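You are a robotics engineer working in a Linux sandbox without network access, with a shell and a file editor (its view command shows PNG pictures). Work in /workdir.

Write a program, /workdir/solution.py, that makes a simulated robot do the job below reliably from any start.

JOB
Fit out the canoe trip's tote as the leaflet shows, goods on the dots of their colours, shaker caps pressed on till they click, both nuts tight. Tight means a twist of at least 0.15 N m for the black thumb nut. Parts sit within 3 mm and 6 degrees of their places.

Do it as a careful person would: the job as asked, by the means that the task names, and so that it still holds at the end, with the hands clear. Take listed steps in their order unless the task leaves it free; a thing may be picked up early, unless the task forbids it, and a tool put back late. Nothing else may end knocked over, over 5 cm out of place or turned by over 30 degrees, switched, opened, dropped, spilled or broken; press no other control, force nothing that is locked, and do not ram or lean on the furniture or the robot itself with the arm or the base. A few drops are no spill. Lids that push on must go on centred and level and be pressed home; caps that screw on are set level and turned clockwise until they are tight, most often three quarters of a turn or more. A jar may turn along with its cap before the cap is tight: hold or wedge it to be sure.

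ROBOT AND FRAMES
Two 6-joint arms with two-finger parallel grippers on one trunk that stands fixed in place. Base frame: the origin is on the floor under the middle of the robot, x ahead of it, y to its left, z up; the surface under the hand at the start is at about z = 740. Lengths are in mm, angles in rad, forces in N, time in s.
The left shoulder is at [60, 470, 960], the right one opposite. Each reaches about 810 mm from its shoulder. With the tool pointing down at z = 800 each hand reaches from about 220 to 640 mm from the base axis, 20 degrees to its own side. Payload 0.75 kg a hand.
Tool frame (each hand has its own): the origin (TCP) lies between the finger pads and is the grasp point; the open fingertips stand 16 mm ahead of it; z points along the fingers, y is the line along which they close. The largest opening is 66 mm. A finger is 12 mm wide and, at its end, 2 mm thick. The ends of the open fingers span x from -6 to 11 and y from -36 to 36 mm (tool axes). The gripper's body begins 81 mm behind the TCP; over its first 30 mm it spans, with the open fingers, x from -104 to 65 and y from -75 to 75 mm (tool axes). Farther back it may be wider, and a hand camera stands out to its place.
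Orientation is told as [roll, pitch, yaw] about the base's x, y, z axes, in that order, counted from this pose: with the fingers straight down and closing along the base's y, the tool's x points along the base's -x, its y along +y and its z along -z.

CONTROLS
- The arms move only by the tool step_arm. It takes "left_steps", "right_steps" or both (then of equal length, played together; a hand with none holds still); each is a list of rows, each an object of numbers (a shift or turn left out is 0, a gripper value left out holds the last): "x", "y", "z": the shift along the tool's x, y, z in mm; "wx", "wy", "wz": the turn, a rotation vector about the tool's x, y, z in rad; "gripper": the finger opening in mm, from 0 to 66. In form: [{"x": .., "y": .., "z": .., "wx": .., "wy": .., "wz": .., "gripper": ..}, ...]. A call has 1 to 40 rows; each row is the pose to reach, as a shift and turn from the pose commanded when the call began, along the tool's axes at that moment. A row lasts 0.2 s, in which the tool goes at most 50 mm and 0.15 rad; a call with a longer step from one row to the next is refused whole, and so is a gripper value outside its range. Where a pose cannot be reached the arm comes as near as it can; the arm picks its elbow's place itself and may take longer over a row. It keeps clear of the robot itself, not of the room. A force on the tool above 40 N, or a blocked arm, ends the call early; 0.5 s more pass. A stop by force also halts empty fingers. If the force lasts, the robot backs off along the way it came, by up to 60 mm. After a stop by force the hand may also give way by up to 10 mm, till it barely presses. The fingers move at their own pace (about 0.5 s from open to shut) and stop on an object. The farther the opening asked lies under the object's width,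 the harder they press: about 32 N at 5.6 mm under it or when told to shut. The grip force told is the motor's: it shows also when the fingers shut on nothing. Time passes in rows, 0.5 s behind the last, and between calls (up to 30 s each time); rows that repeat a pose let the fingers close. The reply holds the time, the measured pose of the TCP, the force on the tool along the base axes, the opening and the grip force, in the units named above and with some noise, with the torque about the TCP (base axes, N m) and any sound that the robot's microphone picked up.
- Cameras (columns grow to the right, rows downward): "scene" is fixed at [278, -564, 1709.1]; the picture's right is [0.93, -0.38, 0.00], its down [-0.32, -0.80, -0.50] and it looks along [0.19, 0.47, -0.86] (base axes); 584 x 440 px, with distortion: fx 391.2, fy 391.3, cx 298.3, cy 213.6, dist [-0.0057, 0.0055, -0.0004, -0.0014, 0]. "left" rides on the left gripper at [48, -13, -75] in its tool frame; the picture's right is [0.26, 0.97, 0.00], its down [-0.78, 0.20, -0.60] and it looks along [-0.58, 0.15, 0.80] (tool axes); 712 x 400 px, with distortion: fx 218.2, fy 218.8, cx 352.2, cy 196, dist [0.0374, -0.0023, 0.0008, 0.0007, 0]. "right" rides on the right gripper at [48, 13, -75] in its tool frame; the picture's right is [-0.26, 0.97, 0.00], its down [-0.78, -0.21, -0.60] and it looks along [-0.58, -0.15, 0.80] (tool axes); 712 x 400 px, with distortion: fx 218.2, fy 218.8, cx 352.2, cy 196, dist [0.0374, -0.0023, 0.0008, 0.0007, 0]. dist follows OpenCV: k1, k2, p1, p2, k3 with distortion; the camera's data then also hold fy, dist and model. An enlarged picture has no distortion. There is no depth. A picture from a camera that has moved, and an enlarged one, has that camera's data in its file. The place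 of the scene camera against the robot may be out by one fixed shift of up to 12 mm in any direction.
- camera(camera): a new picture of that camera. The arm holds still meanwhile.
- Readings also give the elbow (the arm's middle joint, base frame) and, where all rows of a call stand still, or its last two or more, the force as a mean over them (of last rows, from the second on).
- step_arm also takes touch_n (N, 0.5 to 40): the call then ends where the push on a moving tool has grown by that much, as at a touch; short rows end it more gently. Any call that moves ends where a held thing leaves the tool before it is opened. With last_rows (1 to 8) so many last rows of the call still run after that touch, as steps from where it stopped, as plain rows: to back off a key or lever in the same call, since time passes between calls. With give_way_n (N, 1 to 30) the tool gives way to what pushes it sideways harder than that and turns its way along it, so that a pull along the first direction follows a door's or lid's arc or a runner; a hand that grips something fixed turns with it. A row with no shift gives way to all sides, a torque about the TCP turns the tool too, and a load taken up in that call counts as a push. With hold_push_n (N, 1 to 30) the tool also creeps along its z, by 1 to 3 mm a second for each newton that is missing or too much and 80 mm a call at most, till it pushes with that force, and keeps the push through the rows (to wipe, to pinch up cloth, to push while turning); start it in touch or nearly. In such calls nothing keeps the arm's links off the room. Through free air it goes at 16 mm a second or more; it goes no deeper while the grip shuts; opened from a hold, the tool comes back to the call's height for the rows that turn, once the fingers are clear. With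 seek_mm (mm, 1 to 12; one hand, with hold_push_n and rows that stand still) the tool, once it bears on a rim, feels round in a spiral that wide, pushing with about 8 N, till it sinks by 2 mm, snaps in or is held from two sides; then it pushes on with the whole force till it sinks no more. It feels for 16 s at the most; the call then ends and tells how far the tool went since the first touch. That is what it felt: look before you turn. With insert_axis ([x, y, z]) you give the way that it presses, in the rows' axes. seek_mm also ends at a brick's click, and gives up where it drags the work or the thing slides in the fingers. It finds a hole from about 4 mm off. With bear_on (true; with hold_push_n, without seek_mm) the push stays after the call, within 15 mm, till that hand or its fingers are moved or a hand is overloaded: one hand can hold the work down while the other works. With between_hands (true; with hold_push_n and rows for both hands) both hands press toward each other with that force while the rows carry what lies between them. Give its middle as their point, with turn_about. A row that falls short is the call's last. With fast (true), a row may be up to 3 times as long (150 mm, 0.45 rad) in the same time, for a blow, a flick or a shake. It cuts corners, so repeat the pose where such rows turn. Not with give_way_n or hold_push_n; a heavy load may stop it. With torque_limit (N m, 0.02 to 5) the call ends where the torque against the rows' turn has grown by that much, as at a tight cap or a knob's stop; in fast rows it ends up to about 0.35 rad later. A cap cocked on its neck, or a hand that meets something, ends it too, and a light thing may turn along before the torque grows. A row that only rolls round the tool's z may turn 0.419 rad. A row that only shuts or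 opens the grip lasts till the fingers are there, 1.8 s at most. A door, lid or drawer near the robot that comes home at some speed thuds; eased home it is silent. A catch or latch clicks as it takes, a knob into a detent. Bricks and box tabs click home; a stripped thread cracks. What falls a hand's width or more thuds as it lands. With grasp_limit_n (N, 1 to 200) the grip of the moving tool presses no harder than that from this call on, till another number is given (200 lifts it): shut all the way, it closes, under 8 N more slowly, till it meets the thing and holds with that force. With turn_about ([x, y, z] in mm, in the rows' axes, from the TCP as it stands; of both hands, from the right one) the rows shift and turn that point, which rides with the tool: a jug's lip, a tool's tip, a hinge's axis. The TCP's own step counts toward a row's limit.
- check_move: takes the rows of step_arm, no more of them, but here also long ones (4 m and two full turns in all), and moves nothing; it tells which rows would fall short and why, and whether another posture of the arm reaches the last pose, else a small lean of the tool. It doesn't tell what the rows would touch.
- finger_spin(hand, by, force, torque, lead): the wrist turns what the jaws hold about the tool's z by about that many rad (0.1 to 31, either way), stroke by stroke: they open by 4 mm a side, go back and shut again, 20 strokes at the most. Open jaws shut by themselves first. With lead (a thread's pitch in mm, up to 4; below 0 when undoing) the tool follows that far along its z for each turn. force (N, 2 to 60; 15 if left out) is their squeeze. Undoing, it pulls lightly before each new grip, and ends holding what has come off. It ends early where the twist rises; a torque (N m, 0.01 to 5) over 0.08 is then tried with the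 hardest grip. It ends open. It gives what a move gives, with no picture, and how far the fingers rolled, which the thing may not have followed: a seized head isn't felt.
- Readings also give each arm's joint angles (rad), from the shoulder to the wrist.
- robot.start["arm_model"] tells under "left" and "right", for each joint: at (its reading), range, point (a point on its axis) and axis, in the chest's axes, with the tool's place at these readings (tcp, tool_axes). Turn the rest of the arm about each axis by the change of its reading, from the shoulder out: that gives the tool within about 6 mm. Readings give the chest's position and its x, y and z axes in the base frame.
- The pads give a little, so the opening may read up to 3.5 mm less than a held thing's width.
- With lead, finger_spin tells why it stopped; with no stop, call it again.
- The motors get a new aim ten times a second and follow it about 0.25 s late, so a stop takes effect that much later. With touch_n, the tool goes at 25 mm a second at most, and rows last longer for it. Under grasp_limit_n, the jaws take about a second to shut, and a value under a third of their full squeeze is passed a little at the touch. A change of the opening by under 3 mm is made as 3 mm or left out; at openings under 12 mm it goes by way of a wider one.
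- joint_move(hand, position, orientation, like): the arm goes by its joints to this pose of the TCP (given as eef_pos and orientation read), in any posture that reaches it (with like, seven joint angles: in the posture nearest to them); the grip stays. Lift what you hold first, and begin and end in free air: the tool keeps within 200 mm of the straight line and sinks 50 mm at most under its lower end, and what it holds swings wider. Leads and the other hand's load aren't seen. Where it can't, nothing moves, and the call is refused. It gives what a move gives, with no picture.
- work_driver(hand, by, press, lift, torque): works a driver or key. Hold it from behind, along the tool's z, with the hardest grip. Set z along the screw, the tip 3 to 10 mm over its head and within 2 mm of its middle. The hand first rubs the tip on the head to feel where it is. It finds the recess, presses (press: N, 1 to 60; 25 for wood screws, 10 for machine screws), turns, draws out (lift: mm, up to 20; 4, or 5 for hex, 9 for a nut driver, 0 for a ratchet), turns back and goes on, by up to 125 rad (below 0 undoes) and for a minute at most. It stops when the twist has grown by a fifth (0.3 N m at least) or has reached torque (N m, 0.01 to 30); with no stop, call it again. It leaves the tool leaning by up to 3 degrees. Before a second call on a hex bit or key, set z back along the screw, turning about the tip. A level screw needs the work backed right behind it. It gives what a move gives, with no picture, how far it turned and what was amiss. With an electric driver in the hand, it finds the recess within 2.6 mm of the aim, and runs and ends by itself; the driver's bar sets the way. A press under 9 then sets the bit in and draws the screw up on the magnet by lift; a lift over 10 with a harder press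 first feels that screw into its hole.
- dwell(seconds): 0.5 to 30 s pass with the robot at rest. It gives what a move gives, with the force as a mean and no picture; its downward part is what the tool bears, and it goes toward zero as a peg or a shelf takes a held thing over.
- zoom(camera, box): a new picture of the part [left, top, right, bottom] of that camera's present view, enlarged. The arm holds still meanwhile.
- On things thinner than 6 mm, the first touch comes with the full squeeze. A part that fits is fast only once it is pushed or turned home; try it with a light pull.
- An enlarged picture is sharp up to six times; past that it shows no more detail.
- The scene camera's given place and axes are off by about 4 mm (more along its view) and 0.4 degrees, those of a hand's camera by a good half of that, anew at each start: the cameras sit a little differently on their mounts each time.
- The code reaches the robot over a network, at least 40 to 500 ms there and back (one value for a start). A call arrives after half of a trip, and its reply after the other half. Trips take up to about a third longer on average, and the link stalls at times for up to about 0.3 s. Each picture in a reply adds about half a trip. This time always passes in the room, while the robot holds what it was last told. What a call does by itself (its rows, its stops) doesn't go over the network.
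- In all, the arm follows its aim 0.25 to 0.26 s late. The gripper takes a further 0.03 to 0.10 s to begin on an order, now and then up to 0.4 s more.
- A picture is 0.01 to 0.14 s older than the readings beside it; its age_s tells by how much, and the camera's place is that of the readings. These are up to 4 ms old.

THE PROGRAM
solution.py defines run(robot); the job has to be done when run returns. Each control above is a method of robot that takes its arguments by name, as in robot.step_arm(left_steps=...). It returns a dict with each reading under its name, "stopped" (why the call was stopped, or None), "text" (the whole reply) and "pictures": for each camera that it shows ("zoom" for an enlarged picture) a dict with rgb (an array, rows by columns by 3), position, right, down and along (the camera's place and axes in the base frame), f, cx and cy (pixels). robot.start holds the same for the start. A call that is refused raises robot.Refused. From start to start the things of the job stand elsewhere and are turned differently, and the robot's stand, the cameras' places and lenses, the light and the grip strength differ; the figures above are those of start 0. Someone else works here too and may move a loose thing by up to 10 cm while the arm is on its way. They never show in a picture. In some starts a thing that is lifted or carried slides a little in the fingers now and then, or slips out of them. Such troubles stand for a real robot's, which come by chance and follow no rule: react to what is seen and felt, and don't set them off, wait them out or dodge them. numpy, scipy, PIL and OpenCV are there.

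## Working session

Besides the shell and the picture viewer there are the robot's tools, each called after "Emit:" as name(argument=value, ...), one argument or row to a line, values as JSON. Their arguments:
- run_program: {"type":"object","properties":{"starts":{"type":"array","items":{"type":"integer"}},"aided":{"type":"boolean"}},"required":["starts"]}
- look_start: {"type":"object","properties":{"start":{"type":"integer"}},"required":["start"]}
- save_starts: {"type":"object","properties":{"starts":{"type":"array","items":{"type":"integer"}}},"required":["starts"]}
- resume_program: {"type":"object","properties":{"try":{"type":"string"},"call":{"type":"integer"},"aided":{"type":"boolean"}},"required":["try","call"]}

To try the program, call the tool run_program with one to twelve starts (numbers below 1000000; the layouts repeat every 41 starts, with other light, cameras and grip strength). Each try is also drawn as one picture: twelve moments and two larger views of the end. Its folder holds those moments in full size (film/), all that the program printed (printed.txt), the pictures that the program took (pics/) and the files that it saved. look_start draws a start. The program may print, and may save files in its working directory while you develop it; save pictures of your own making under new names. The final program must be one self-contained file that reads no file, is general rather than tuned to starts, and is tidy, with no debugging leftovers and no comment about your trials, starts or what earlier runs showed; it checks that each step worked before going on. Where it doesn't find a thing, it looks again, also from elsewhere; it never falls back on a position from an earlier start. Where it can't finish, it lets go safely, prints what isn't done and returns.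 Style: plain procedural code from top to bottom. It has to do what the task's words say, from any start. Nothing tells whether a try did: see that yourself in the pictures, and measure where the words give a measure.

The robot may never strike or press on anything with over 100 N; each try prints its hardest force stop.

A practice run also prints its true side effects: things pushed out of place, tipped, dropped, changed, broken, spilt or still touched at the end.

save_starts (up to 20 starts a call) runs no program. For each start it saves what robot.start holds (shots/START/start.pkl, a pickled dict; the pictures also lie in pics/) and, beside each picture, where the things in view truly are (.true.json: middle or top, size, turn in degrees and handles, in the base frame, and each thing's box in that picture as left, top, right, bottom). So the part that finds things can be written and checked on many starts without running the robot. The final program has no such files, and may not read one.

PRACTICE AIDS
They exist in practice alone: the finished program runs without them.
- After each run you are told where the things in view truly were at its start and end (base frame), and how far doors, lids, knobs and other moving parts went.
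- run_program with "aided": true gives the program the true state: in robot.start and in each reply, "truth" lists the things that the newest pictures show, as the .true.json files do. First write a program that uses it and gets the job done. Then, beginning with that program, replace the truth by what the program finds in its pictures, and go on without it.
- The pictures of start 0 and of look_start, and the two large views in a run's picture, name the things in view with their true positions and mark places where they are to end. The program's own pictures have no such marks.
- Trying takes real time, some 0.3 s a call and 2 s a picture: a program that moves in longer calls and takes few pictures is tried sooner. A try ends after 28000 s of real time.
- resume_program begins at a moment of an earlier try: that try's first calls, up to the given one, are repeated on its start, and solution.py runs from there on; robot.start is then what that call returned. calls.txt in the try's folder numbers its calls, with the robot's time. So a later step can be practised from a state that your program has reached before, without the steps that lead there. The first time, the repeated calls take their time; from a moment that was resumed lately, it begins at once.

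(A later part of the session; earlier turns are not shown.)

Emit:
run_program(
  starts=[33,112,113,114,115,116,117,118,119,120,121,122],
)

```text
start 33: the program ran to its end; ended at 1919 s after 932 calls; force stops 0; side effects: none; picture: runs/064_start33/film.png
truly, at the start (base frame, mm): plywood tote middle [414.0, 8.0, 828.0], turned -92.0 degrees; long divider middle [420.0, 220.0, 778.0], turned 0.0 degrees; short divider middle [420.0, 260.0, 778.0], turned 0.0 degrees; short divider middle [420.0, 300.0, 778.0], turned 0.0 degrees; short divider middle [420.0, 340.0, 778.0], turned 0.0 degrees; salt shaker middle [401.0, -447.0, 782.0], turned -69.0 degrees; pepper shaker middle [634.0, -348.0, 782.0], turned -80.0 degrees; cinnamon shaker middle [664.0, -451.0, 782.0], turned 143.0 degrees; chili shaker middle [576.0, 82.0, 782.0], turned 2.0 degrees; oil flask middle [333.0, -315.0, 797.0], turned 13.0 degrees; syrup flask middle [551.0, -215.0, 797.0], turned -157.0 degrees; soap flask middle [493.0, -465.0, 797.0], turned 156.0 degrees; match tin middle [337.0, -236.0, 787.0], turned 153.0 degrees; carrying bar middle [279.0, 20.0, 748.0], turned -90.0 degrees; shaker cap middle [245.0, -180.0, 747.0], turned 91.0 degrees; shaker cap middle [450.0, -198.0, 747.0], turned 72.0 degrees
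truly, at the end (base frame, mm): plywood tote middle [425.0, 26.0, 828.0], turned -103.0 degrees; long divider middle [425.0, 25.0, 779.0], turned -103.0 degrees; short divider middle [410.0, -39.0, 779.0], turned -13.0 degrees; short divider middle [425.0, 26.0, 779.0], turned -13.0 degrees; short divider middle [440.0, 90.0, 779.0], turned -13.0 degrees; salt shaker middle [415.0, 129.0, 791.0], turned 38.0 degrees; pepper shaker middle [400.0, 66.0, 791.0], turned -42.0 degrees; cinnamon shaker middle [385.0, 1.0, 791.0], turned -177.0 degrees; chili shaker middle [371.0, -63.0, 791.0], turned -1.0 degrees; oil flask middle [480.0, 114.0, 806.0], turned -2.0 degrees; syrup flask middle [465.0, 50.0, 806.0], turned -132.0 degrees; soap flask middle [450.0, -13.0, 806.0], turned -156.0 degrees; match tin middle [433.0, -78.0, 796.0], turned -170.0 degrees; carrying bar middle [425.0, 26.0, 898.0], turned -103.0 degrees; shaker cap middle [400.0, 66.0, 831.0], turned 39.0 degrees; shaker cap middle [385.0, 1.0, 831.0], turned 112.0 degrees
Mishap: the left hand was stopped on its way up.

start 112: the program ran to its end; ended at 2619 s after 1186 calls; force stops 0; side effects: none; picture: runs/064_start112/film.png
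truly, at the start (base frame, mm): plywood tote middle [494.0, 46.0, 828.0], turned 99.0 degrees; long divider middle [420.0, 270.0, 778.0], turned 0.0 degrees; short divider middle [420.0, 310.0, 778.0], turned 0.0 degrees; short divider middle [420.0, 350.0, 778.0], turned 0.0 degrees; short divider middle [420.0, 390.0, 778.0], turned 0.0 degrees; salt shaker middle [351.0, 107.0, 782.0], turned 160.0 degrees; pepper shaker middle [430.0, -426.0, 782.0], turned -120.0 degrees; cinnamon shaker middle [426.0, -272.0, 782.0], turned -105.0 degrees; chili shaker middle [291.0, -312.0, 782.0], turned 127.0 degrees; oil flask middle [454.0, -193.0, 797.0], turned -37.0 degrees; syrup flask middle [536.0, -349.0, 797.0], turned 149.0 degrees; soap flask middle [651.0, -238.0, 797.0], turned 16.0 degrees; match tin middle [557.0, -435.0, 787.0], turned 37.0 degrees; carrying bar middle [268.0, 67.0, 748.0], turned -93.0 degrees; shaker cap middle [330.0, -99.0, 747.0], turned -88.0 degrees; shaker cap middle [342.0, -212.0, 747.0], turned -52.0 degrees
truly, at the end (base frame, mm): plywood tote middle [404.0, 34.0, 828.0], turned 78.0 degrees; long divider middle [404.0, 33.0, 779.0], turned -102.0 degrees; short divider middle [390.0, -31.0, 779.0], turned -12.0 degrees; short divider middle [404.0, 33.0, 779.0], turned -12.0 degrees; short divider middle [418.0, 98.0, 779.0], turned -12.0 degrees; salt shaker middle [415.0, -70.0, 791.0], turned 111.0 degrees; pepper shaker middle [429.0, -6.0, 791.0], turned -47.0 degrees; cinnamon shaker middle [443.0, 58.0, 791.0], turned -58.0 degrees; chili shaker middle [457.0, 123.0, 791.0], turned 166.0 degrees; oil flask middle [351.0, -56.0, 806.0], turned -10.0 degrees; syrup flask middle [365.0, 8.0, 806.0], turned 168.0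 degrees; soap flask middle [378.0, 72.0, 806.0], turned 54.0 degrees; match tin middle [393.0, 137.0, 796.0], turned 106.0 degrees; carrying bar middle [404.0, 33.0, 898.0], turned 78.0 degrees; shaker cap middle [429.0, -6.0, 831.0], turned -109.0 degrees; shaker cap middle [443.0, 58.0, 831.0], turned -57.0 degrees
Mishap: the right hand was stopped on its way up.
Mishap: the right hand was stopped on its way.
Mishap: the left hand was stopped on its way.

start 113: the program ran to its end; ended at 1983 s after 898 calls; force stops 0; side effects: none; picture: runs/064_start113/film.png
truly, at the start (base frame, mm): plywood tote middle [460.0, 47.0, 828.0], turned -89.0 degrees; long divider middle [470.0, 270.0, 778.0], turned 0.0 degrees; short divider middle [470.0, 310.0, 778.0], turned 0.0 degrees; short divider middle [470.0, 350.0, 778.0], turned 0.0 degrees; short divider middle [470.0, 390.0, 778.0], turned 0.0 degrees; salt shaker middle [338.0, -170.0, 782.0], turned 78.0 degrees; pepper shaker middle [441.0, -192.0, 782.0], turned -59.0 degrees; cinnamon shaker middle [545.0, -353.0, 782.0], turned -148.0 degrees; chili shaker middle [306.0, -392.0, 782.0], turned -176.0 degrees; oil flask middle [603.0, -63.0, 797.0], turned 119.0 degrees; syrup flask middle [611.0, 48.0, 797.0], turned -40.0 degrees; soap flask middle [663.0, -143.0, 797.0], turned -2.0 degrees; match tin middle [720.0, -254.0, 787.0], turned 161.0 degrees; carrying bar middle [311.0, 44.0, 748.0], turned -87.0 degrees; shaker cap middle [428.0, -433.0, 747.0], turned -132.0 degrees; shaker cap middle [439.0, -275.0, 747.0], turned 179.0 degrees
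truly, at the end (base frame, mm): plywood tote middle [355.0, 88.0, 828.0], turned -90.0 degrees; long divider middle [355.0, 89.0, 779.0], turned -90.0 degrees; short divider middle [355.0, 23.0, 779.0], turned 0.0 degrees; short divider middle [355.0, 88.0, 779.0], turned 0.0 degrees; short divider middle [356.0, 154.0, 779.0], turned 0.0 degrees; salt shaker middle [322.0, 188.0, 791.0], turned -121.0 degrees; pepper shaker middle [322.0, 123.0, 791.0], turned -48.0 degrees; cinnamon shaker middle [321.0, 54.0, 791.0], turned -107.0 degrees; chili shaker middle [322.0, -9.0, 791.0], turned 175.0 degrees; oil flask middle [389.0, 187.0, 806.0], turned -151.0 degrees; syrup flask middle [389.0, 121.0, 806.0], turned -119.0 degrees; soap flask middle [388.0, 57.0, 806.0], turned 29.0 degrees; match tin middle [388.0, -11.0, 796.0], turned 171.0 degrees; carrying bar middle [355.0, 88.0, 898.0], turned -90.0 degrees; shaker cap middle [322.0, -9.0, 831.0], turned -61.0 degrees; shaker cap middle [322.0, 123.0, 831.0], turned -151.0 degrees

start 114: the program ran to its end; ended at 2252 s after 1123 calls; force stops 0; side effects: none; picture: runs/064_start114/film.png
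truly, at the start (base frame, mm): plywood tote middle [413.0, 70.0, 828.0], turned 84.0 degrees; long divider middle [420.0, 270.0, 778.0], turned 0.0 degrees; short divider middle [420.0, 310.0, 778.0], turned 0.0 degrees; short divider middle [420.0, 350.0, 778.0], turned 0.0 degrees; short divider middle [420.0, 390.0, 778.0], turned 0.0 degrees; salt shaker middle [436.0, -241.0, 782.0], turned -78.0 degrees; pepper shaker middle [587.0, -78.0, 782.0], turned 148.0 degrees; cinnamon shaker middle [414.0, -336.0, 782.0], turned -90.0 degrees; chili shaker middle [305.0, -279.0, 782.0], turned -168.0 degrees; oil flask middle [677.0, -239.0, 797.0], turned 173.0 degrees; syrup flask middle [558.0, 39.0, 797.0], turned 76.0 degrees; soap flask middle [521.0, -470.0, 797.0], turned 167.0 degrees; match tin middle [362.0, -460.0, 787.0], turned 53.0 degrees; carrying bar middle [285.0, 50.0, 748.0], turned -90.0 degrees; shaker cap middle [448.0, -453.0, 747.0], turned -85.0 degrees; shaker cap middle [473.0, -145.0, 747.0], turned 95.0 degrees
truly, at the end (base frame, mm): plywood tote middle [363.0, 47.0, 828.0], turned 78.0 degrees; long divider middle [364.0, 47.0, 779.0], turned 78.0 degrees; short divider middle [350.0, -18.0, 779.0], turned -12.0 degrees; short divider middle [363.0, 47.0, 779.0], turned -12.0 degrees; short divider middle [377.0, 111.0, 779.0], turned -12.0 degrees; salt shaker middle [375.0, -57.0, 791.0], turned -70.0 degrees; pepper shaker middle [388.0, 7.0, 791.0], turned -153.0 degrees; cinnamon shaker middle [402.0, 73.0, 791.0], turned -32.0 degrees; chili shaker middle [415.0, 135.0, 791.0], turned -43.0 degrees; oil flask middle [311.0, -42.0, 806.0], turned 81.0 degrees; syrup flask middle [325.0, 22.0, 806.0], turned 54.0 degrees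; soap flask middle [338.0, 87.0, 806.0], turned -124.0 degrees; match tin middle [351.0, 149.0, 796.0], turned -176.0 degrees; carrying bar middle [363.0, 46.0, 898.0], turned -102.0 degrees; shaker cap middle [415.0, 135.0, 831.0], turned -68.0 degrees; shaker cap middle [402.0, 73.0, 831.0], turned 123.0 degrees
Mishap: the bar isn't where it was.
Mishap: the right hand finds no clear way.

start 115: the program ran to its end; ended at 2051 s after 1015 calls; force stops 0; side effects: none; picture: runs/064_start115/film.png
truly, at the start (base frame, mm): plywood tote middle [414.0, 8.0, 828.0], turned -92.0 degrees; long divider middle [420.0, 220.0, 778.0], turned 0.0 degrees; short divider middle [420.0, 260.0, 778.0], turned 0.0 degrees; short divider middle [420.0, 300.0, 778.0], turned 0.0 degrees; short divider middle [420.0, 340.0, 778.0], turned 0.0 degrees; salt shaker middle [401.0, -447.0, 782.0], turned -69.0 degrees; pepper shaker middle [634.0, -348.0, 782.0], turned -80.0 degrees; cinnamon shaker middle [664.0, -451.0, 782.0], turned 143.0 degrees; chili shaker middle [576.0, 82.0, 782.0], turned 2.0 degrees; oil flask middle [333.0, -315.0, 797.0], turned 13.0 degrees; syrup flask middle [551.0, -215.0, 797.0], turned -157.0 degrees; soap flask middle [493.0, -465.0, 797.0], turned 156.0 degrees; match tin middle [337.0, -236.0, 787.0], turned 153.0 degrees; carrying bar middle [279.0, 20.0, 748.0], turned -90.0 degrees; shaker cap middle [245.0, -180.0, 747.0], turned 91.0 degrees; shaker cap middle [450.0, -198.0, 747.0], turned 72.0 degrees
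truly, at the end (base frame, mm): plywood tote middle [428.0, 24.0, 828.0], turned -103.0 degrees; long divider middle [428.0, 24.0, 779.0], turned -103.0 degrees; short divider middle [413.0, -41.0, 779.0], turned -13.0 degrees; short divider middle [428.0, 24.0, 779.0], turned -13.0 degrees; short divider middle [443.0, 88.0, 779.0], turned -13.0 degrees; salt shaker middle [418.0, 126.0, 791.0], turned 39.0 degrees; pepper shaker middle [403.0, 64.0, 791.0], turned -42.0 degrees; cinnamon shaker middle [389.0, 0.0, 791.0], turned -179.0 degrees; chili shaker middle [375.0, -65.0, 791.0], turned -1.0 degrees; oil flask middle [483.0, 112.0, 806.0], turned -49.0 degrees; syrup flask middle [468.0, 49.0, 806.0], turned -141.0 degrees; soap flask middle [453.0, -16.0, 806.0], turned -157.0 degrees; match tin middle [438.0, -79.0, 796.0], turned 161.0 degrees; carrying bar middle [428.0, 24.0, 898.0], turned -103.0 degrees; shaker cap middle [403.0, 64.0, 831.0], turned 39.0 degrees; shaker cap middle [389.0, 0.0, 831.0], turned 99.0 degrees

start 116: the program ran to its end; ended at 2077 s after 1072 calls; force stops 0; side effects: none; picture: runs/064_start116/film.png
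truly, at the start (base frame, mm): plywood tote middle [463.0, 47.0, 828.0], turned -58.0 degrees; long divider middle [420.0, 270.0, 778.0], turned 0.0 degrees; short divider middle [420.0, 310.0, 778.0], turned 0.0 degrees; short divider middle [420.0, 350.0, 778.0], turned 0.0 degrees; short divider middle [420.0, 390.0, 778.0], turned 0.0 degrees; salt shaker middle [350.0, -399.0, 782.0], turned -138.0 degrees; pepper shaker middle [437.0, -186.0, 782.0], turned -83.0 degrees; cinnamon shaker middle [482.0, -299.0, 782.0], turned -72.0 degrees; chili shaker middle [370.0, -175.0, 782.0], turned -90.0 degrees; oil flask middle [265.0, -304.0, 797.0], turned 147.0 degrees; syrup flask middle [552.0, -193.0, 797.0], turned -37.0 degrees; soap flask middle [669.0, -266.0, 797.0], turned 62.0 degrees; match tin middle [549.0, -440.0, 787.0], turned -29.0 degrees; carrying bar middle [282.0, 58.0, 748.0], turned -87.0 degrees; shaker cap middle [268.0, -206.0, 747.0], turned -90.0 degrees; shaker cap middle [377.0, -282.0, 747.0], turned -55.0 degrees
truly, at the end (base frame, mm): plywood tote middle [422.0, 30.0, 828.0], turned -102.0 degrees; long divider middle [422.0, 30.0, 779.0], turned -102.0 degrees; short divider middle [408.0, -35.0, 779.0], turned -12.0 degrees; short divider middle [422.0, 30.0, 779.0], turned -12.0 degrees; short divider middle [436.0, 94.0, 779.0], turned -12.0 degrees; salt shaker middle [410.0, 133.0, 791.0], turned -30.0 degrees; pepper shaker middle [397.0, 68.0, 791.0], turned -118.0 degrees; cinnamon shaker middle [381.0, 5.0, 791.0], turned -45.0 degrees; chili shaker middle [369.0, -59.0, 791.0], turned -172.0 degrees; oil flask middle [475.0, 120.0, 806.0], turned 174.0 degrees; syrup flask middle [461.0, 56.0, 806.0], turned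 -20.0 degrees; soap flask middle [446.0, -10.0, 806.0], turned 90.0 degrees; match tin middle [434.0, -73.0, 796.0], turned 28.0 degrees; carrying bar middle [422.0, 30.0, 898.0], turned -102.0 degrees; shaker cap middle [397.0, 68.0, 831.0], turned -120.0 degrees; shaker cap middle [381.0, 5.0, 831.0], turned -38.0 degrees
Mishap: the pepper shaker doesn't go down.
Mishap: the right hand was stopped on its way.

start 117: the program ran to its end; ended at 1664 s after 908 calls; force stops 6, the hardest at 40 N; side effects: none; picture: runs/064_start117/film.png
truly, at the start (base frame, mm): plywood tote middle [477.0, -11.0, 828.0], turned -179.0 degrees; long divider middle [420.0, 270.0, 778.0], turned 0.0 degrees; short divider middle [420.0, 310.0, 778.0], turned 0.0 degrees; short divider middle [420.0, 350.0, 778.0], turned 0.0 degrees; short divider middle [420.0, 390.0, 778.0], turned 0.0 degrees; salt shaker middle [316.0, -399.0, 782.0], turned -91.0 degrees; pepper shaker middle [443.0, -155.0, 782.0], turned 146.0 degrees; cinnamon shaker middle [422.0, -291.0, 782.0], turned -98.0 degrees; chili shaker middle [654.0, -324.0, 782.0], turned -30.0 degrees; oil flask middle [494.0, -330.0, 797.0], turned -101.0 degrees; syrup flask middle [538.0, -149.0, 797.0], turned -110.0 degrees; soap flask middle [620.0, -425.0, 797.0], turned -24.0 degrees; match tin middle [505.0, -250.0, 787.0], turned -95.0 degrees; carrying bar middle [264.0, 88.0, 748.0], turned -86.0 degrees; shaker cap middle [482.0, 182.0, 747.0], turned 130.0 degrees; shaker cap middle [312.0, -160.0, 747.0], turned 126.0 degrees
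truly, at the end (base frame, mm): plywood tote middle [365.0, -32.0, 828.0], turned -115.0 degrees; long divider middle [365.0, -32.0, 779.0], turned -115.0 degrees; short divider middle [337.0, -92.0, 779.0], turned -25.0 degrees; short divider middle [365.0, -32.0, 779.0], turned -25.0 degrees; short divider middle [393.0, 28.0, 779.0], turned -25.0 degrees; salt shaker middle [376.0, 71.0, 791.0], turned -75.0 degrees; pepper shaker middle [348.0, 12.0, 791.0], turned 151.0 degrees; cinnamon shaker middle [321.0, -50.0, 791.0], turned -83.0 degrees; chili shaker middle [293.0, -109.0, 791.0], turned -94.0 degrees; oil flask middle [436.0, 45.0, 806.0], turned -65.0 degrees; syrup flask middle [407.0, -16.0, 806.0], turned -94.0 degrees; soap flask middle [381.0, -76.0, 806.0], turned 22.0 degrees; match tin middle [353.0, -135.0, 796.0], turned -59.0 degrees; carrying bar middle [354.0, -579.0, 748.0], turned 176.0 degrees; shaker cap middle [321.0, -50.0, 831.0], turned 94.0 degrees; shaker cap middle [376.0, 71.0, 831.0], turned 132.0 degrees
Mishap: the bar isn't where it was.
Mishap: the right hand was stopped on its way.
Mishap: the right hand was stopped on its way.
Mishap: the right hand was stopped on its way.
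Mishap: the right hand was stopped on its way.
Mishap: the right hand was stopped on its way.
Mishap: the right hand was stopped on its way.
Stopped: a step keeps failing. Not done: the bar, starting the right nut, starting the left nut, tightening the right nut, tightening the left nut.

start 118: the program ran to its end; ended at 1927 s after 917 calls; force stops 0; side effects: none; picture: runs/064_start118/film.png
truly, at the start (base frame, mm): plywood tote middle [415.0, 40.0, 828.0], turned -89.0 degrees; long divider middle [420.0, 270.0, 778.0], turned 0.0 degrees; short divider middle [420.0, 310.0, 778.0], turned 0.0 degrees; short divider middle [420.0, 350.0, 778.0], turned 0.0 degrees; short divider middle [420.0, 390.0, 778.0], turned 0.0 degrees; salt shaker middle [282.0, -183.0, 782.0], turned 137.0 degrees; pepper shaker middle [427.0, -165.0, 782.0], turned -60.0 degrees; cinnamon shaker middle [574.0, 42.0, 782.0], turned 19.0 degrees; chili shaker middle [511.0, -229.0, 782.0], turned -2.0 degrees; oil flask middle [413.0, -292.0, 797.0], turned -9.0 degrees; syrup flask middle [592.0, -445.0, 797.0], turned 131.0 degrees; soap flask middle [517.0, -330.0, 797.0], turned -156.0 degrees; match tin middle [644.0, -197.0, 787.0], turned -93.0 degrees; carrying bar middle [271.0, 72.0, 748.0], turned -87.0 degrees; shaker cap middle [596.0, -38.0, 747.0], turned -124.0 degrees; shaker cap middle [729.0, -273.0, 747.0], turned 113.0 degrees
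truly, at the end (base frame, mm): plywood tote middle [416.0, 40.0, 828.0], turned -89.0 degrees; long divider middle [415.0, 40.0, 779.0], turned -89.0 degrees; short divider middle [416.0, -26.0, 779.0], turned 1.0 degrees; short divider middle [415.0, 40.0, 779.0], turned 1.0 degrees; short divider middle [415.0, 106.0, 779.0], turned 1.0 degrees; salt shaker middle [382.0, 139.0, 791.0], turned -170.0 degrees; pepper shaker middle [382.0, 74.0, 791.0], turned -59.0 degrees; cinnamon shaker middle [382.0, 6.0, 791.0], turned 11.0 degrees; chili shaker middle [384.0, -60.0, 791.0], turned -20.0 degrees; oil flask middle [448.0, 140.0, 806.0], turned 42.0 degrees; syrup flask middle [448.0, 74.0, 806.0], turned -178.0 degrees; soap flask middle [449.0, 8.0, 806.0], turned -124.0 degrees; match tin middle [449.0, -59.0, 796.0], turned -132.0 degrees; carrying bar middle [416.0, 41.0, 898.0], turned -89.0 degrees; shaker cap middle [382.0, 74.0, 831.0], turned -113.0 degrees; shaker cap middle [384.0, -60.0, 831.0], turned 124.0 degrees

start 119: the program ran to its end; ended at 2055 s after 1012 calls; force stops 0; side effects: none; picture: runs/064_start119/film.png
truly, at the start (base frame, mm): plywood tote middle [521.0, 2.0, 828.0], turned -89.0 degrees; long divider middle [520.0, 220.0, 778.0], turned 0.0 degrees; short divider middle [520.0, 260.0, 778.0], turned 0.0 degrees; short divider middle [520.0, 300.0, 778.0], turned 0.0 degrees; short divider middle [520.0, 340.0, 778.0], turned 0.0 degrees; salt shaker middle [427.0, -302.0, 782.0], turned -21.0 degrees; pepper shaker middle [653.0, 56.0, 782.0], turned 86.0 degrees; cinnamon shaker middle [677.0, -428.0, 782.0], turned -84.0 degrees; chili shaker middle [367.0, -380.0, 782.0], turned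 -83.0 degrees; oil flask middle [560.0, -458.0, 797.0], turned -121.0 degrees; syrup flask middle [649.0, -211.0, 797.0], turned -17.0 degrees; soap flask middle [542.0, -210.0, 797.0], turned -138.0 degrees; match tin middle [697.0, -326.0, 787.0], turned 142.0 degrees; carrying bar middle [368.0, 12.0, 748.0], turned -87.0 degrees; shaker cap middle [600.0, -365.0, 747.0], turned -88.0 degrees; shaker cap middle [390.0, -203.0, 747.0], turned -117.0 degrees
truly, at the end (base frame, mm): plywood tote middle [401.0, 21.0, 828.0], turned -90.0 degrees; long divider middle [400.0, 21.0, 779.0], turned -90.0 degrees; short divider middle [400.0, -45.0, 779.0], turned 0.0 degrees; short divider middle [400.0, 21.0, 779.0], turned 0.0 degrees; short divider middle [400.0, 87.0, 779.0], turned 0.0 degrees; salt shaker middle [369.0, 120.0, 791.0], turned 9.0 degrees; pepper shaker middle [366.0, 53.0, 791.0], turned 157.0 degrees; cinnamon shaker middle [367.0, -12.0, 791.0], turned -34.0 degrees; chili shaker middle [367.0, -77.0, 791.0], turned -93.0 degrees; oil flask middle [434.0, 119.0, 806.0], turned 29.0 degrees; syrup flask middle [435.0, 54.0, 806.0], turned 13.0 degrees; soap flask middle [434.0, -11.0, 806.0], turned -118.0 degrees; match tin middle [432.0, -77.0, 796.0], turned -168.0 degrees; carrying bar middle [400.0, 22.0, 898.0], turned -91.0 degrees; shaker cap middle [369.0, 120.0, 831.0], turned -39.0 degrees; shaker cap middle [366.0, 53.0, 831.0], turned -97.0 degrees

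start 120: the program ran to its end; ended at 1723 s after 838 calls; force stops 0; side effects: none; picture: runs/064_start120/film.png
truly, at the start (base frame, mm): plywood tote middle [449.0, 32.0, 828.0], turned -90.0 degrees; long divider middle [420.0, 220.0, 778.0], turned 0.0 degrees; short divider middle [420.0, 260.0, 778.0], turned 0.0 degrees; short divider middle [420.0, 300.0, 778.0], turned 0.0 degrees; short divider middle [420.0, 340.0, 778.0], turned 0.0 degrees; salt shaker middle [371.0, -342.0, 782.0], turned -83.0 degrees; pepper shaker middle [323.0, -147.0, 782.0], turned 146.0 degrees; cinnamon shaker middle [504.0, -178.0, 782.0], turned -78.0 degrees; chili shaker middle [582.0, -59.0, 782.0], turned -104.0 degrees; oil flask middle [521.0, -265.0, 797.0], turned 28.0 degrees; syrup flask middle [693.0, -347.0, 797.0], turned -77.0 degrees; soap flask middle [442.0, -342.0, 797.0], turned 79.0 degrees; match tin middle [523.0, -465.0, 787.0], turned -126.0 degrees; carrying bar middle [251.0, 180.0, 748.0], turned 88.0 degrees; shaker cap middle [419.0, -230.0, 747.0], turned -152.0 degrees; shaker cap middle [307.0, -251.0, 747.0], turned 61.0 degrees
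truly, at the end (base frame, mm): plywood tote middle [355.0, -102.0, 828.0], turned -99.0 degrees; long divider middle [355.0, -102.0, 779.0], turned -99.0 degrees; short divider middle [344.0, -167.0, 779.0], turned -9.0 degrees; short divider middle [355.0, -102.0, 779.0], turned -9.0 degrees; short divider middle [365.0, -37.0, 779.0], turned -9.0 degrees; salt shaker middle [371.0, -342.0, 782.0], turned -83.0 degrees; pepper shaker middle [294.0, -258.0, 782.0], turned -62.0 degrees; cinnamon shaker middle [504.0, -178.0, 782.0], turned -78.0 degrees; chili shaker middle [582.0, -59.0, 782.0], turned -104.0 degrees; oil flask middle [403.0, -9.0, 806.0], turned 69.0 degrees; syrup flask middle [393.0, -74.0, 806.0], turned -36.0 degrees; soap flask middle [382.0, -139.0, 806.0], turned 112.0 degrees; match tin middle [371.0, -204.0, 796.0], turned -65.0 degrees; carrying bar middle [251.0, 180.0, 748.0], turned 88.0 degrees; shaker cap middle [417.0, -278.0, 747.0], turned -127.0 degrees; shaker cap middle [308.0, -304.0, 747.0], turned 80.0 degrees
Mishap: the tote isn't where it was.
Mishap: the short divider doesn't show in the fingers.
Mishap: the left hand can't draw back.
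Mishap: the left hand can't draw back.
Mishap: the right hand finds no clear way.
Mishap: the right hand finds no clear way.
Mishap: the right hand finds no clear way.
Mishap: the right hand finds no clear way.
Mishap: the right hand finds no clear way.
Mishap: the right hand finds no clear way.
Mishap: the right hand finds no clear way.
Stopped: a step keeps failing. Not done: the pepper shaker, the cinnamon shaker, the salt shaker, the chili shaker, the pepper shaker's cap, the cinnamon shaker's cap, the salt shaker's cap, the chili shaker's cap, the check of the goods, the bar, starting the right nut, starting the left nut, tightening the right nut, tightening the left nut.

start 121: the program ran to its end; ended at 2420 s after 1160 calls; force stops 0; side effects: none; picture: runs/064_start121/film.png
truly, at the start (base frame, mm): plywood tote middle [470.0, -3.0, 828.0], turned 179.0 degrees; long divider middle [420.0, 220.0, 778.0], turned 0.0 degrees; short divider middle [420.0, 260.0, 778.0], turned 0.0 degrees; short divider middle [420.0, 300.0, 778.0], turned 0.0 degrees; short divider middle [420.0, 340.0, 778.0], turned 0.0 degrees; salt shaker middle [291.0, -277.0, 782.0], turned -126.0 degrees; pepper shaker middle [596.0, -186.0, 782.0], turned -13.0 degrees; cinnamon shaker middle [678.0, -251.0, 782.0], turned 158.0 degrees; chili shaker middle [448.0, -520.0, 782.0], turned 6.0 degrees; oil flask middle [461.0, -382.0, 797.0], turned -89.0 degrees; syrup flask middle [553.0, -317.0, 797.0], turned -88.0 degrees; soap flask middle [350.0, -161.0, 797.0], turned 113.0 degrees; match tin middle [539.0, -424.0, 787.0], turned 129.0 degrees; carrying bar middle [279.0, 17.0, 748.0], turned -92.0 degrees; shaker cap middle [483.0, -164.0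, 747.0], turned 113.0 degrees; shaker cap middle [448.0, -301.0, 747.0], turned 154.0 degrees
truly, at the end (base frame, mm): plywood tote middle [344.0, 31.0, 828.0], turned 104.0 degrees; long divider middle [344.0, 31.0, 779.0], turned -77.0 degrees; short divider middle [359.0, -34.0, 779.0], turned 14.0 degrees; short divider middle [344.0, 30.0, 779.0], turned 14.0 degrees; short divider middle [329.0, 95.0, 779.0], turned 13.0 degrees; salt shaker middle [399.0, -58.0, 791.0], turned -113.0 degrees; pepper shaker middle [383.0, 5.0, 791.0], turned 49.0 degrees; cinnamon shaker middle [367.0, 70.0, 791.0], turned -170.0 degrees; chili shaker middle [353.0, 133.0, 791.0], turned -44.0 degrees; oil flask middle [335.0, -72.0, 806.0], turned -27.0 degrees; syrup flask middle [320.0, -9.0, 806.0], turned -40.0 degrees; soap flask middle [304.0, 56.0, 806.0], turned 136.0 degrees; match tin middle [290.0, 120.0, 796.0], turned -147.0 degrees; carrying bar middle [344.0, 31.0, 898.0], turned -77.0 degrees; shaker cap middle [383.0, 5.0, 831.0], turned 135.0 degrees; shaker cap middle [367.0, 70.0, 831.0], turned -179.0 degrees
Mishap: the left hand was stopped on its way.
Mishap: row 1 steps farther than a row can; nothing moved.

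start 122: the program ran to its end; ended at 2073 s after 1138 calls; force stops 0; side effects: none; picture: runs/064_start122/film.png
truly, at the start (base frame, mm): plywood tote middle [403.0, 76.0, 828.0], turned -85.0 degrees; long divider middle [420.0, 270.0, 778.0], turned 0.0 degrees; short divider middle [420.0, 310.0, 778.0], turned 0.0 degrees; short divider middle [420.0, 350.0, 778.0], turned 0.0 degrees; short divider middle [420.0, 390.0, 778.0], turned 0.0 degrees; salt shaker middle [552.0, -43.0, 782.0], turned -43.0 degrees; pepper shaker middle [283.0, -370.0, 782.0], turned -17.0 degrees; cinnamon shaker middle [512.0, -425.0, 782.0], turned 149.0 degrees; chili shaker middle [349.0, -143.0, 782.0], turned 172.0 degrees; oil flask middle [499.0, -295.0, 797.0], turned 154.0 degrees; syrup flask middle [571.0, -159.0, 797.0], turned 157.0 degrees; soap flask middle [676.0, -183.0, 797.0], turned -10.0 degrees; match tin middle [312.0, -238.0, 787.0], turned -119.0 degrees; carrying bar middle [268.0, 54.0, 748.0], turned -85.0 degrees; shaker cap middle [410.0, -334.0, 747.0], turned -42.0 degrees; shaker cap middle [397.0, -224.0, 747.0], turned 60.0 degrees
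truly, at the end (base frame, mm): plywood tote middle [319.0, 69.0, 828.0], turned -90.0 degrees; long divider middle [319.0, 70.0, 779.0], turned -90.0 degrees; short divider middle [320.0, 3.0, 779.0], turned 0.0 degrees; short divider middle [319.0, 69.0, 779.0], turned 0.0 degrees; short divider middle [319.0, 135.0, 779.0], turned 0.0 degrees; salt shaker middle [287.0, 168.0, 791.0], turned -18.0 degrees; pepper shaker middle [285.0, 103.0, 791.0], turned 13.0 degrees; cinnamon shaker middle [287.0, 37.0, 791.0], turned -161.0 degrees; chili shaker middle [287.0, -30.0, 791.0], turned 73.0 degrees; oil flask middle [352.0, 168.0, 806.0], turned -96.0 degrees; syrup flask middle [352.0, 104.0, 806.0], turned -174.0 degrees; soap flask middle [351.0, 38.0, 806.0], turned 20.0 degrees; match tin middle [352.0, -29.0, 796.0], turned -89.0 degrees; carrying bar middle [319.0, 69.0, 898.0], turned -90.0 degrees; shaker cap middle [287.0, 168.0, 831.0], turned 75.0 degrees; shaker cap middle [285.0, 103.0, 831.0], turned 90.0 degrees
Mishap: the left hand was stopped on its way.
Mishap: the salt shaker doesn't show in the tote.
Mishap: the left hand was stopped on its way up.
Mishap: the left hand was stopped on its way up.
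```

```bash
cd /workdir/dev; cat r.sh; cat d.sh; ls /workdir/runs | tail -15; wc -l src/*.py
```

```text
#!/bin/bash
# r.sh run : recovery story
W=${W:-190} ./d.sh $1 'settle|lower|dots|sight|calib|search |either way' | sed -E "s/'carry_out', //; s/np.float64//g" | grep -E "DROP|TROUBLE|closely|pick up|hand over|askew fit|aside |!!${2}" | grep -v 'snap' | grep -v "far: [0-9]*, the hardest at [0-9]* N'\]" | grep -v 'torque' | head -${N:-45}
#!/bin/bash
# d.sh run [extra grep -v pattern]
grep -v -E "${2:-XXXX}" /workdir/runs/$1/dbg.txt | sed -E 's/\[\[([0-9.]+, [0-9.]+)\](, \[[0-9., ]+\])*\]/[\1]/; s/ sd .*//; s/np.float32//; s/ +/ /g' | cut -c1-${W:-170}
063_start39
063_start40
064_start112
064_start113
064_start114
064_start115
064_start116
064_start117
064_start118
064_start119
064_start120
064_start121
064_start122
064_start33
dry
   203 src/01_base.py
   188 src/02_motion.py
   268 src/03_shapes.py
   171 src/04_travel.py
   233 src/05_vision.py
   184 src/06_calib.py
   381 src/07_survey.py
   270 src/08_plan.py
   334 src/09_handle.py
   293 src/10_arrange.py
   298 src/11_steps.py
  2823 total
```

```bash
cd /workdir/dev; N=60 ./r.sh 064_start117 | cut -c1-220 | head -80
```

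```text
[89 145s] aside bar right 0.04 [0.45, 0.0, 19.6, 0.0, 174.0, 0.0] [414.54, -495.86, 740.0, 0.0, 0.0, 0.17]
[104 209s] aside cap right 0.02 [1.5, 0.0, 20.0, 0.0, 180.0, 0.0] [414.17, -370.86, 740.0, 0.0, 0.0, 60.17]
[201 406s] !! right ['the right upper arm leant on something, up to 7 N']
[204 413s] !! left ['the right upper arm leant on something, up to 11 N']
[205 415s] !! left ['the right upper arm leant on something, up to 12 N']
[206 418s] !! left ['the right upper arm leant on something, up to 11 N']
[207 420s] !! left ['the right upper arm leant on something, up to 12 N']
[208 422s] !! left ['the right upper arm leant on something, up to 12 N']
[209 424s] !! left ['the right upper arm leant on something, up to 13 N']
[210 426s] !! left ['the right upper arm leant on something, up to 11 N']
[211 428s] !! left ['the right upper arm leant on something, up to 12 N']
[212 431s] !! left ['the right upper arm leant on something, up to 12 N']
[213 433s] !! left ['the right upper arm leant on something, up to 13 N']
[214 435s] !! left ['the right upper arm leant on something, up to 13 N']
[215 437s] !! left ['the right upper arm leant on something, up to 12 N']
[216 439s] !! left ['the right upper arm leant on something, up to 11 N']
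[219 442s] !! left ['the right upper arm leant on something, up to 11 N']
[222 445s] !! left ['the right upper arm leant on something, up to 11 N']
[225 448s] !! left ['the right upper arm leant on something, up to 11 N']
[229 452s] !! left ['the right upper arm leant on something, up to 13 N']
[230 456s] !! right ['the right upper arm leant on something, up to 11 N']
[636 1267s] TROUBLE the bar isn't where it was ['put_bar', 'slot_in', 'fetch', 'take', 'grasp', 'look_before_grasp', 'fit_standing']
[681 1333s] !! right ['stopped in row 14 (right hand): the force on the tool passed its limit at 40 N (the readings are from after the stop); the commanded pose is now the measured one']
[681 1333s] TROUBLE the right hand was stopped on its way ['put_bar', 'slot_in', 'fetch', 'take', 'grasp', 'travel', 'follow']
[726 1399s] !! right ['stopped in row 13 (right hand): the force on the tool passed its limit at 40 N (the readings are from after the stop); the commanded pose is now the measured one']
[726 1399s] TROUBLE the right hand was stopped on its way ['put_bar', 'slot_in', 'fetch', 'take', 'grasp', 'travel', 'follow']
[771 1464s] !! right ['stopped in row 13 (right hand): the force on the tool passed its limit at 40 N (the readings are from after the stop); the commanded pose is now the measured one']
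[771 1464s] TROUBLE the right hand was stopped on its way ['put_bar', 'slot_in', 'fetch', 'take', 'grasp', 'travel', 'follow']
[816 1530s] !! right ['stopped in row 13 (right hand): the force on the tool passed its limit at 40 N (the readings are from after the stop); the commanded pose is now the measured one']
[816 1530s] TROUBLE the right hand was stopped on its way ['put_bar', 'slot_in', 'fetch', 'take', 'grasp', 'travel', 'follow']
[861 1595s] !! right ['stopped in row 13 (right hand): the force on the tool passed its limit at 40 N (the readings are from after the stop); the commanded pose is now the measured one']
[861 1595s] TROUBLE the right hand was stopped on its way ['put_bar', 'slot_in', 'fetch', 'take', 'grasp', 'travel', 'follow']
[906 1660s] !! right ['stopped in row 12 (right hand): the force on the tool passed its limit at 40 N (the readings are from after the stop); the commanded pose is now the measured one']
[906 1660s] TROUBLE the right hand was stopped on its way ['put_bar', 'slot_in', 'fetch', 'take', 'grasp', 'travel', 'follow']
```

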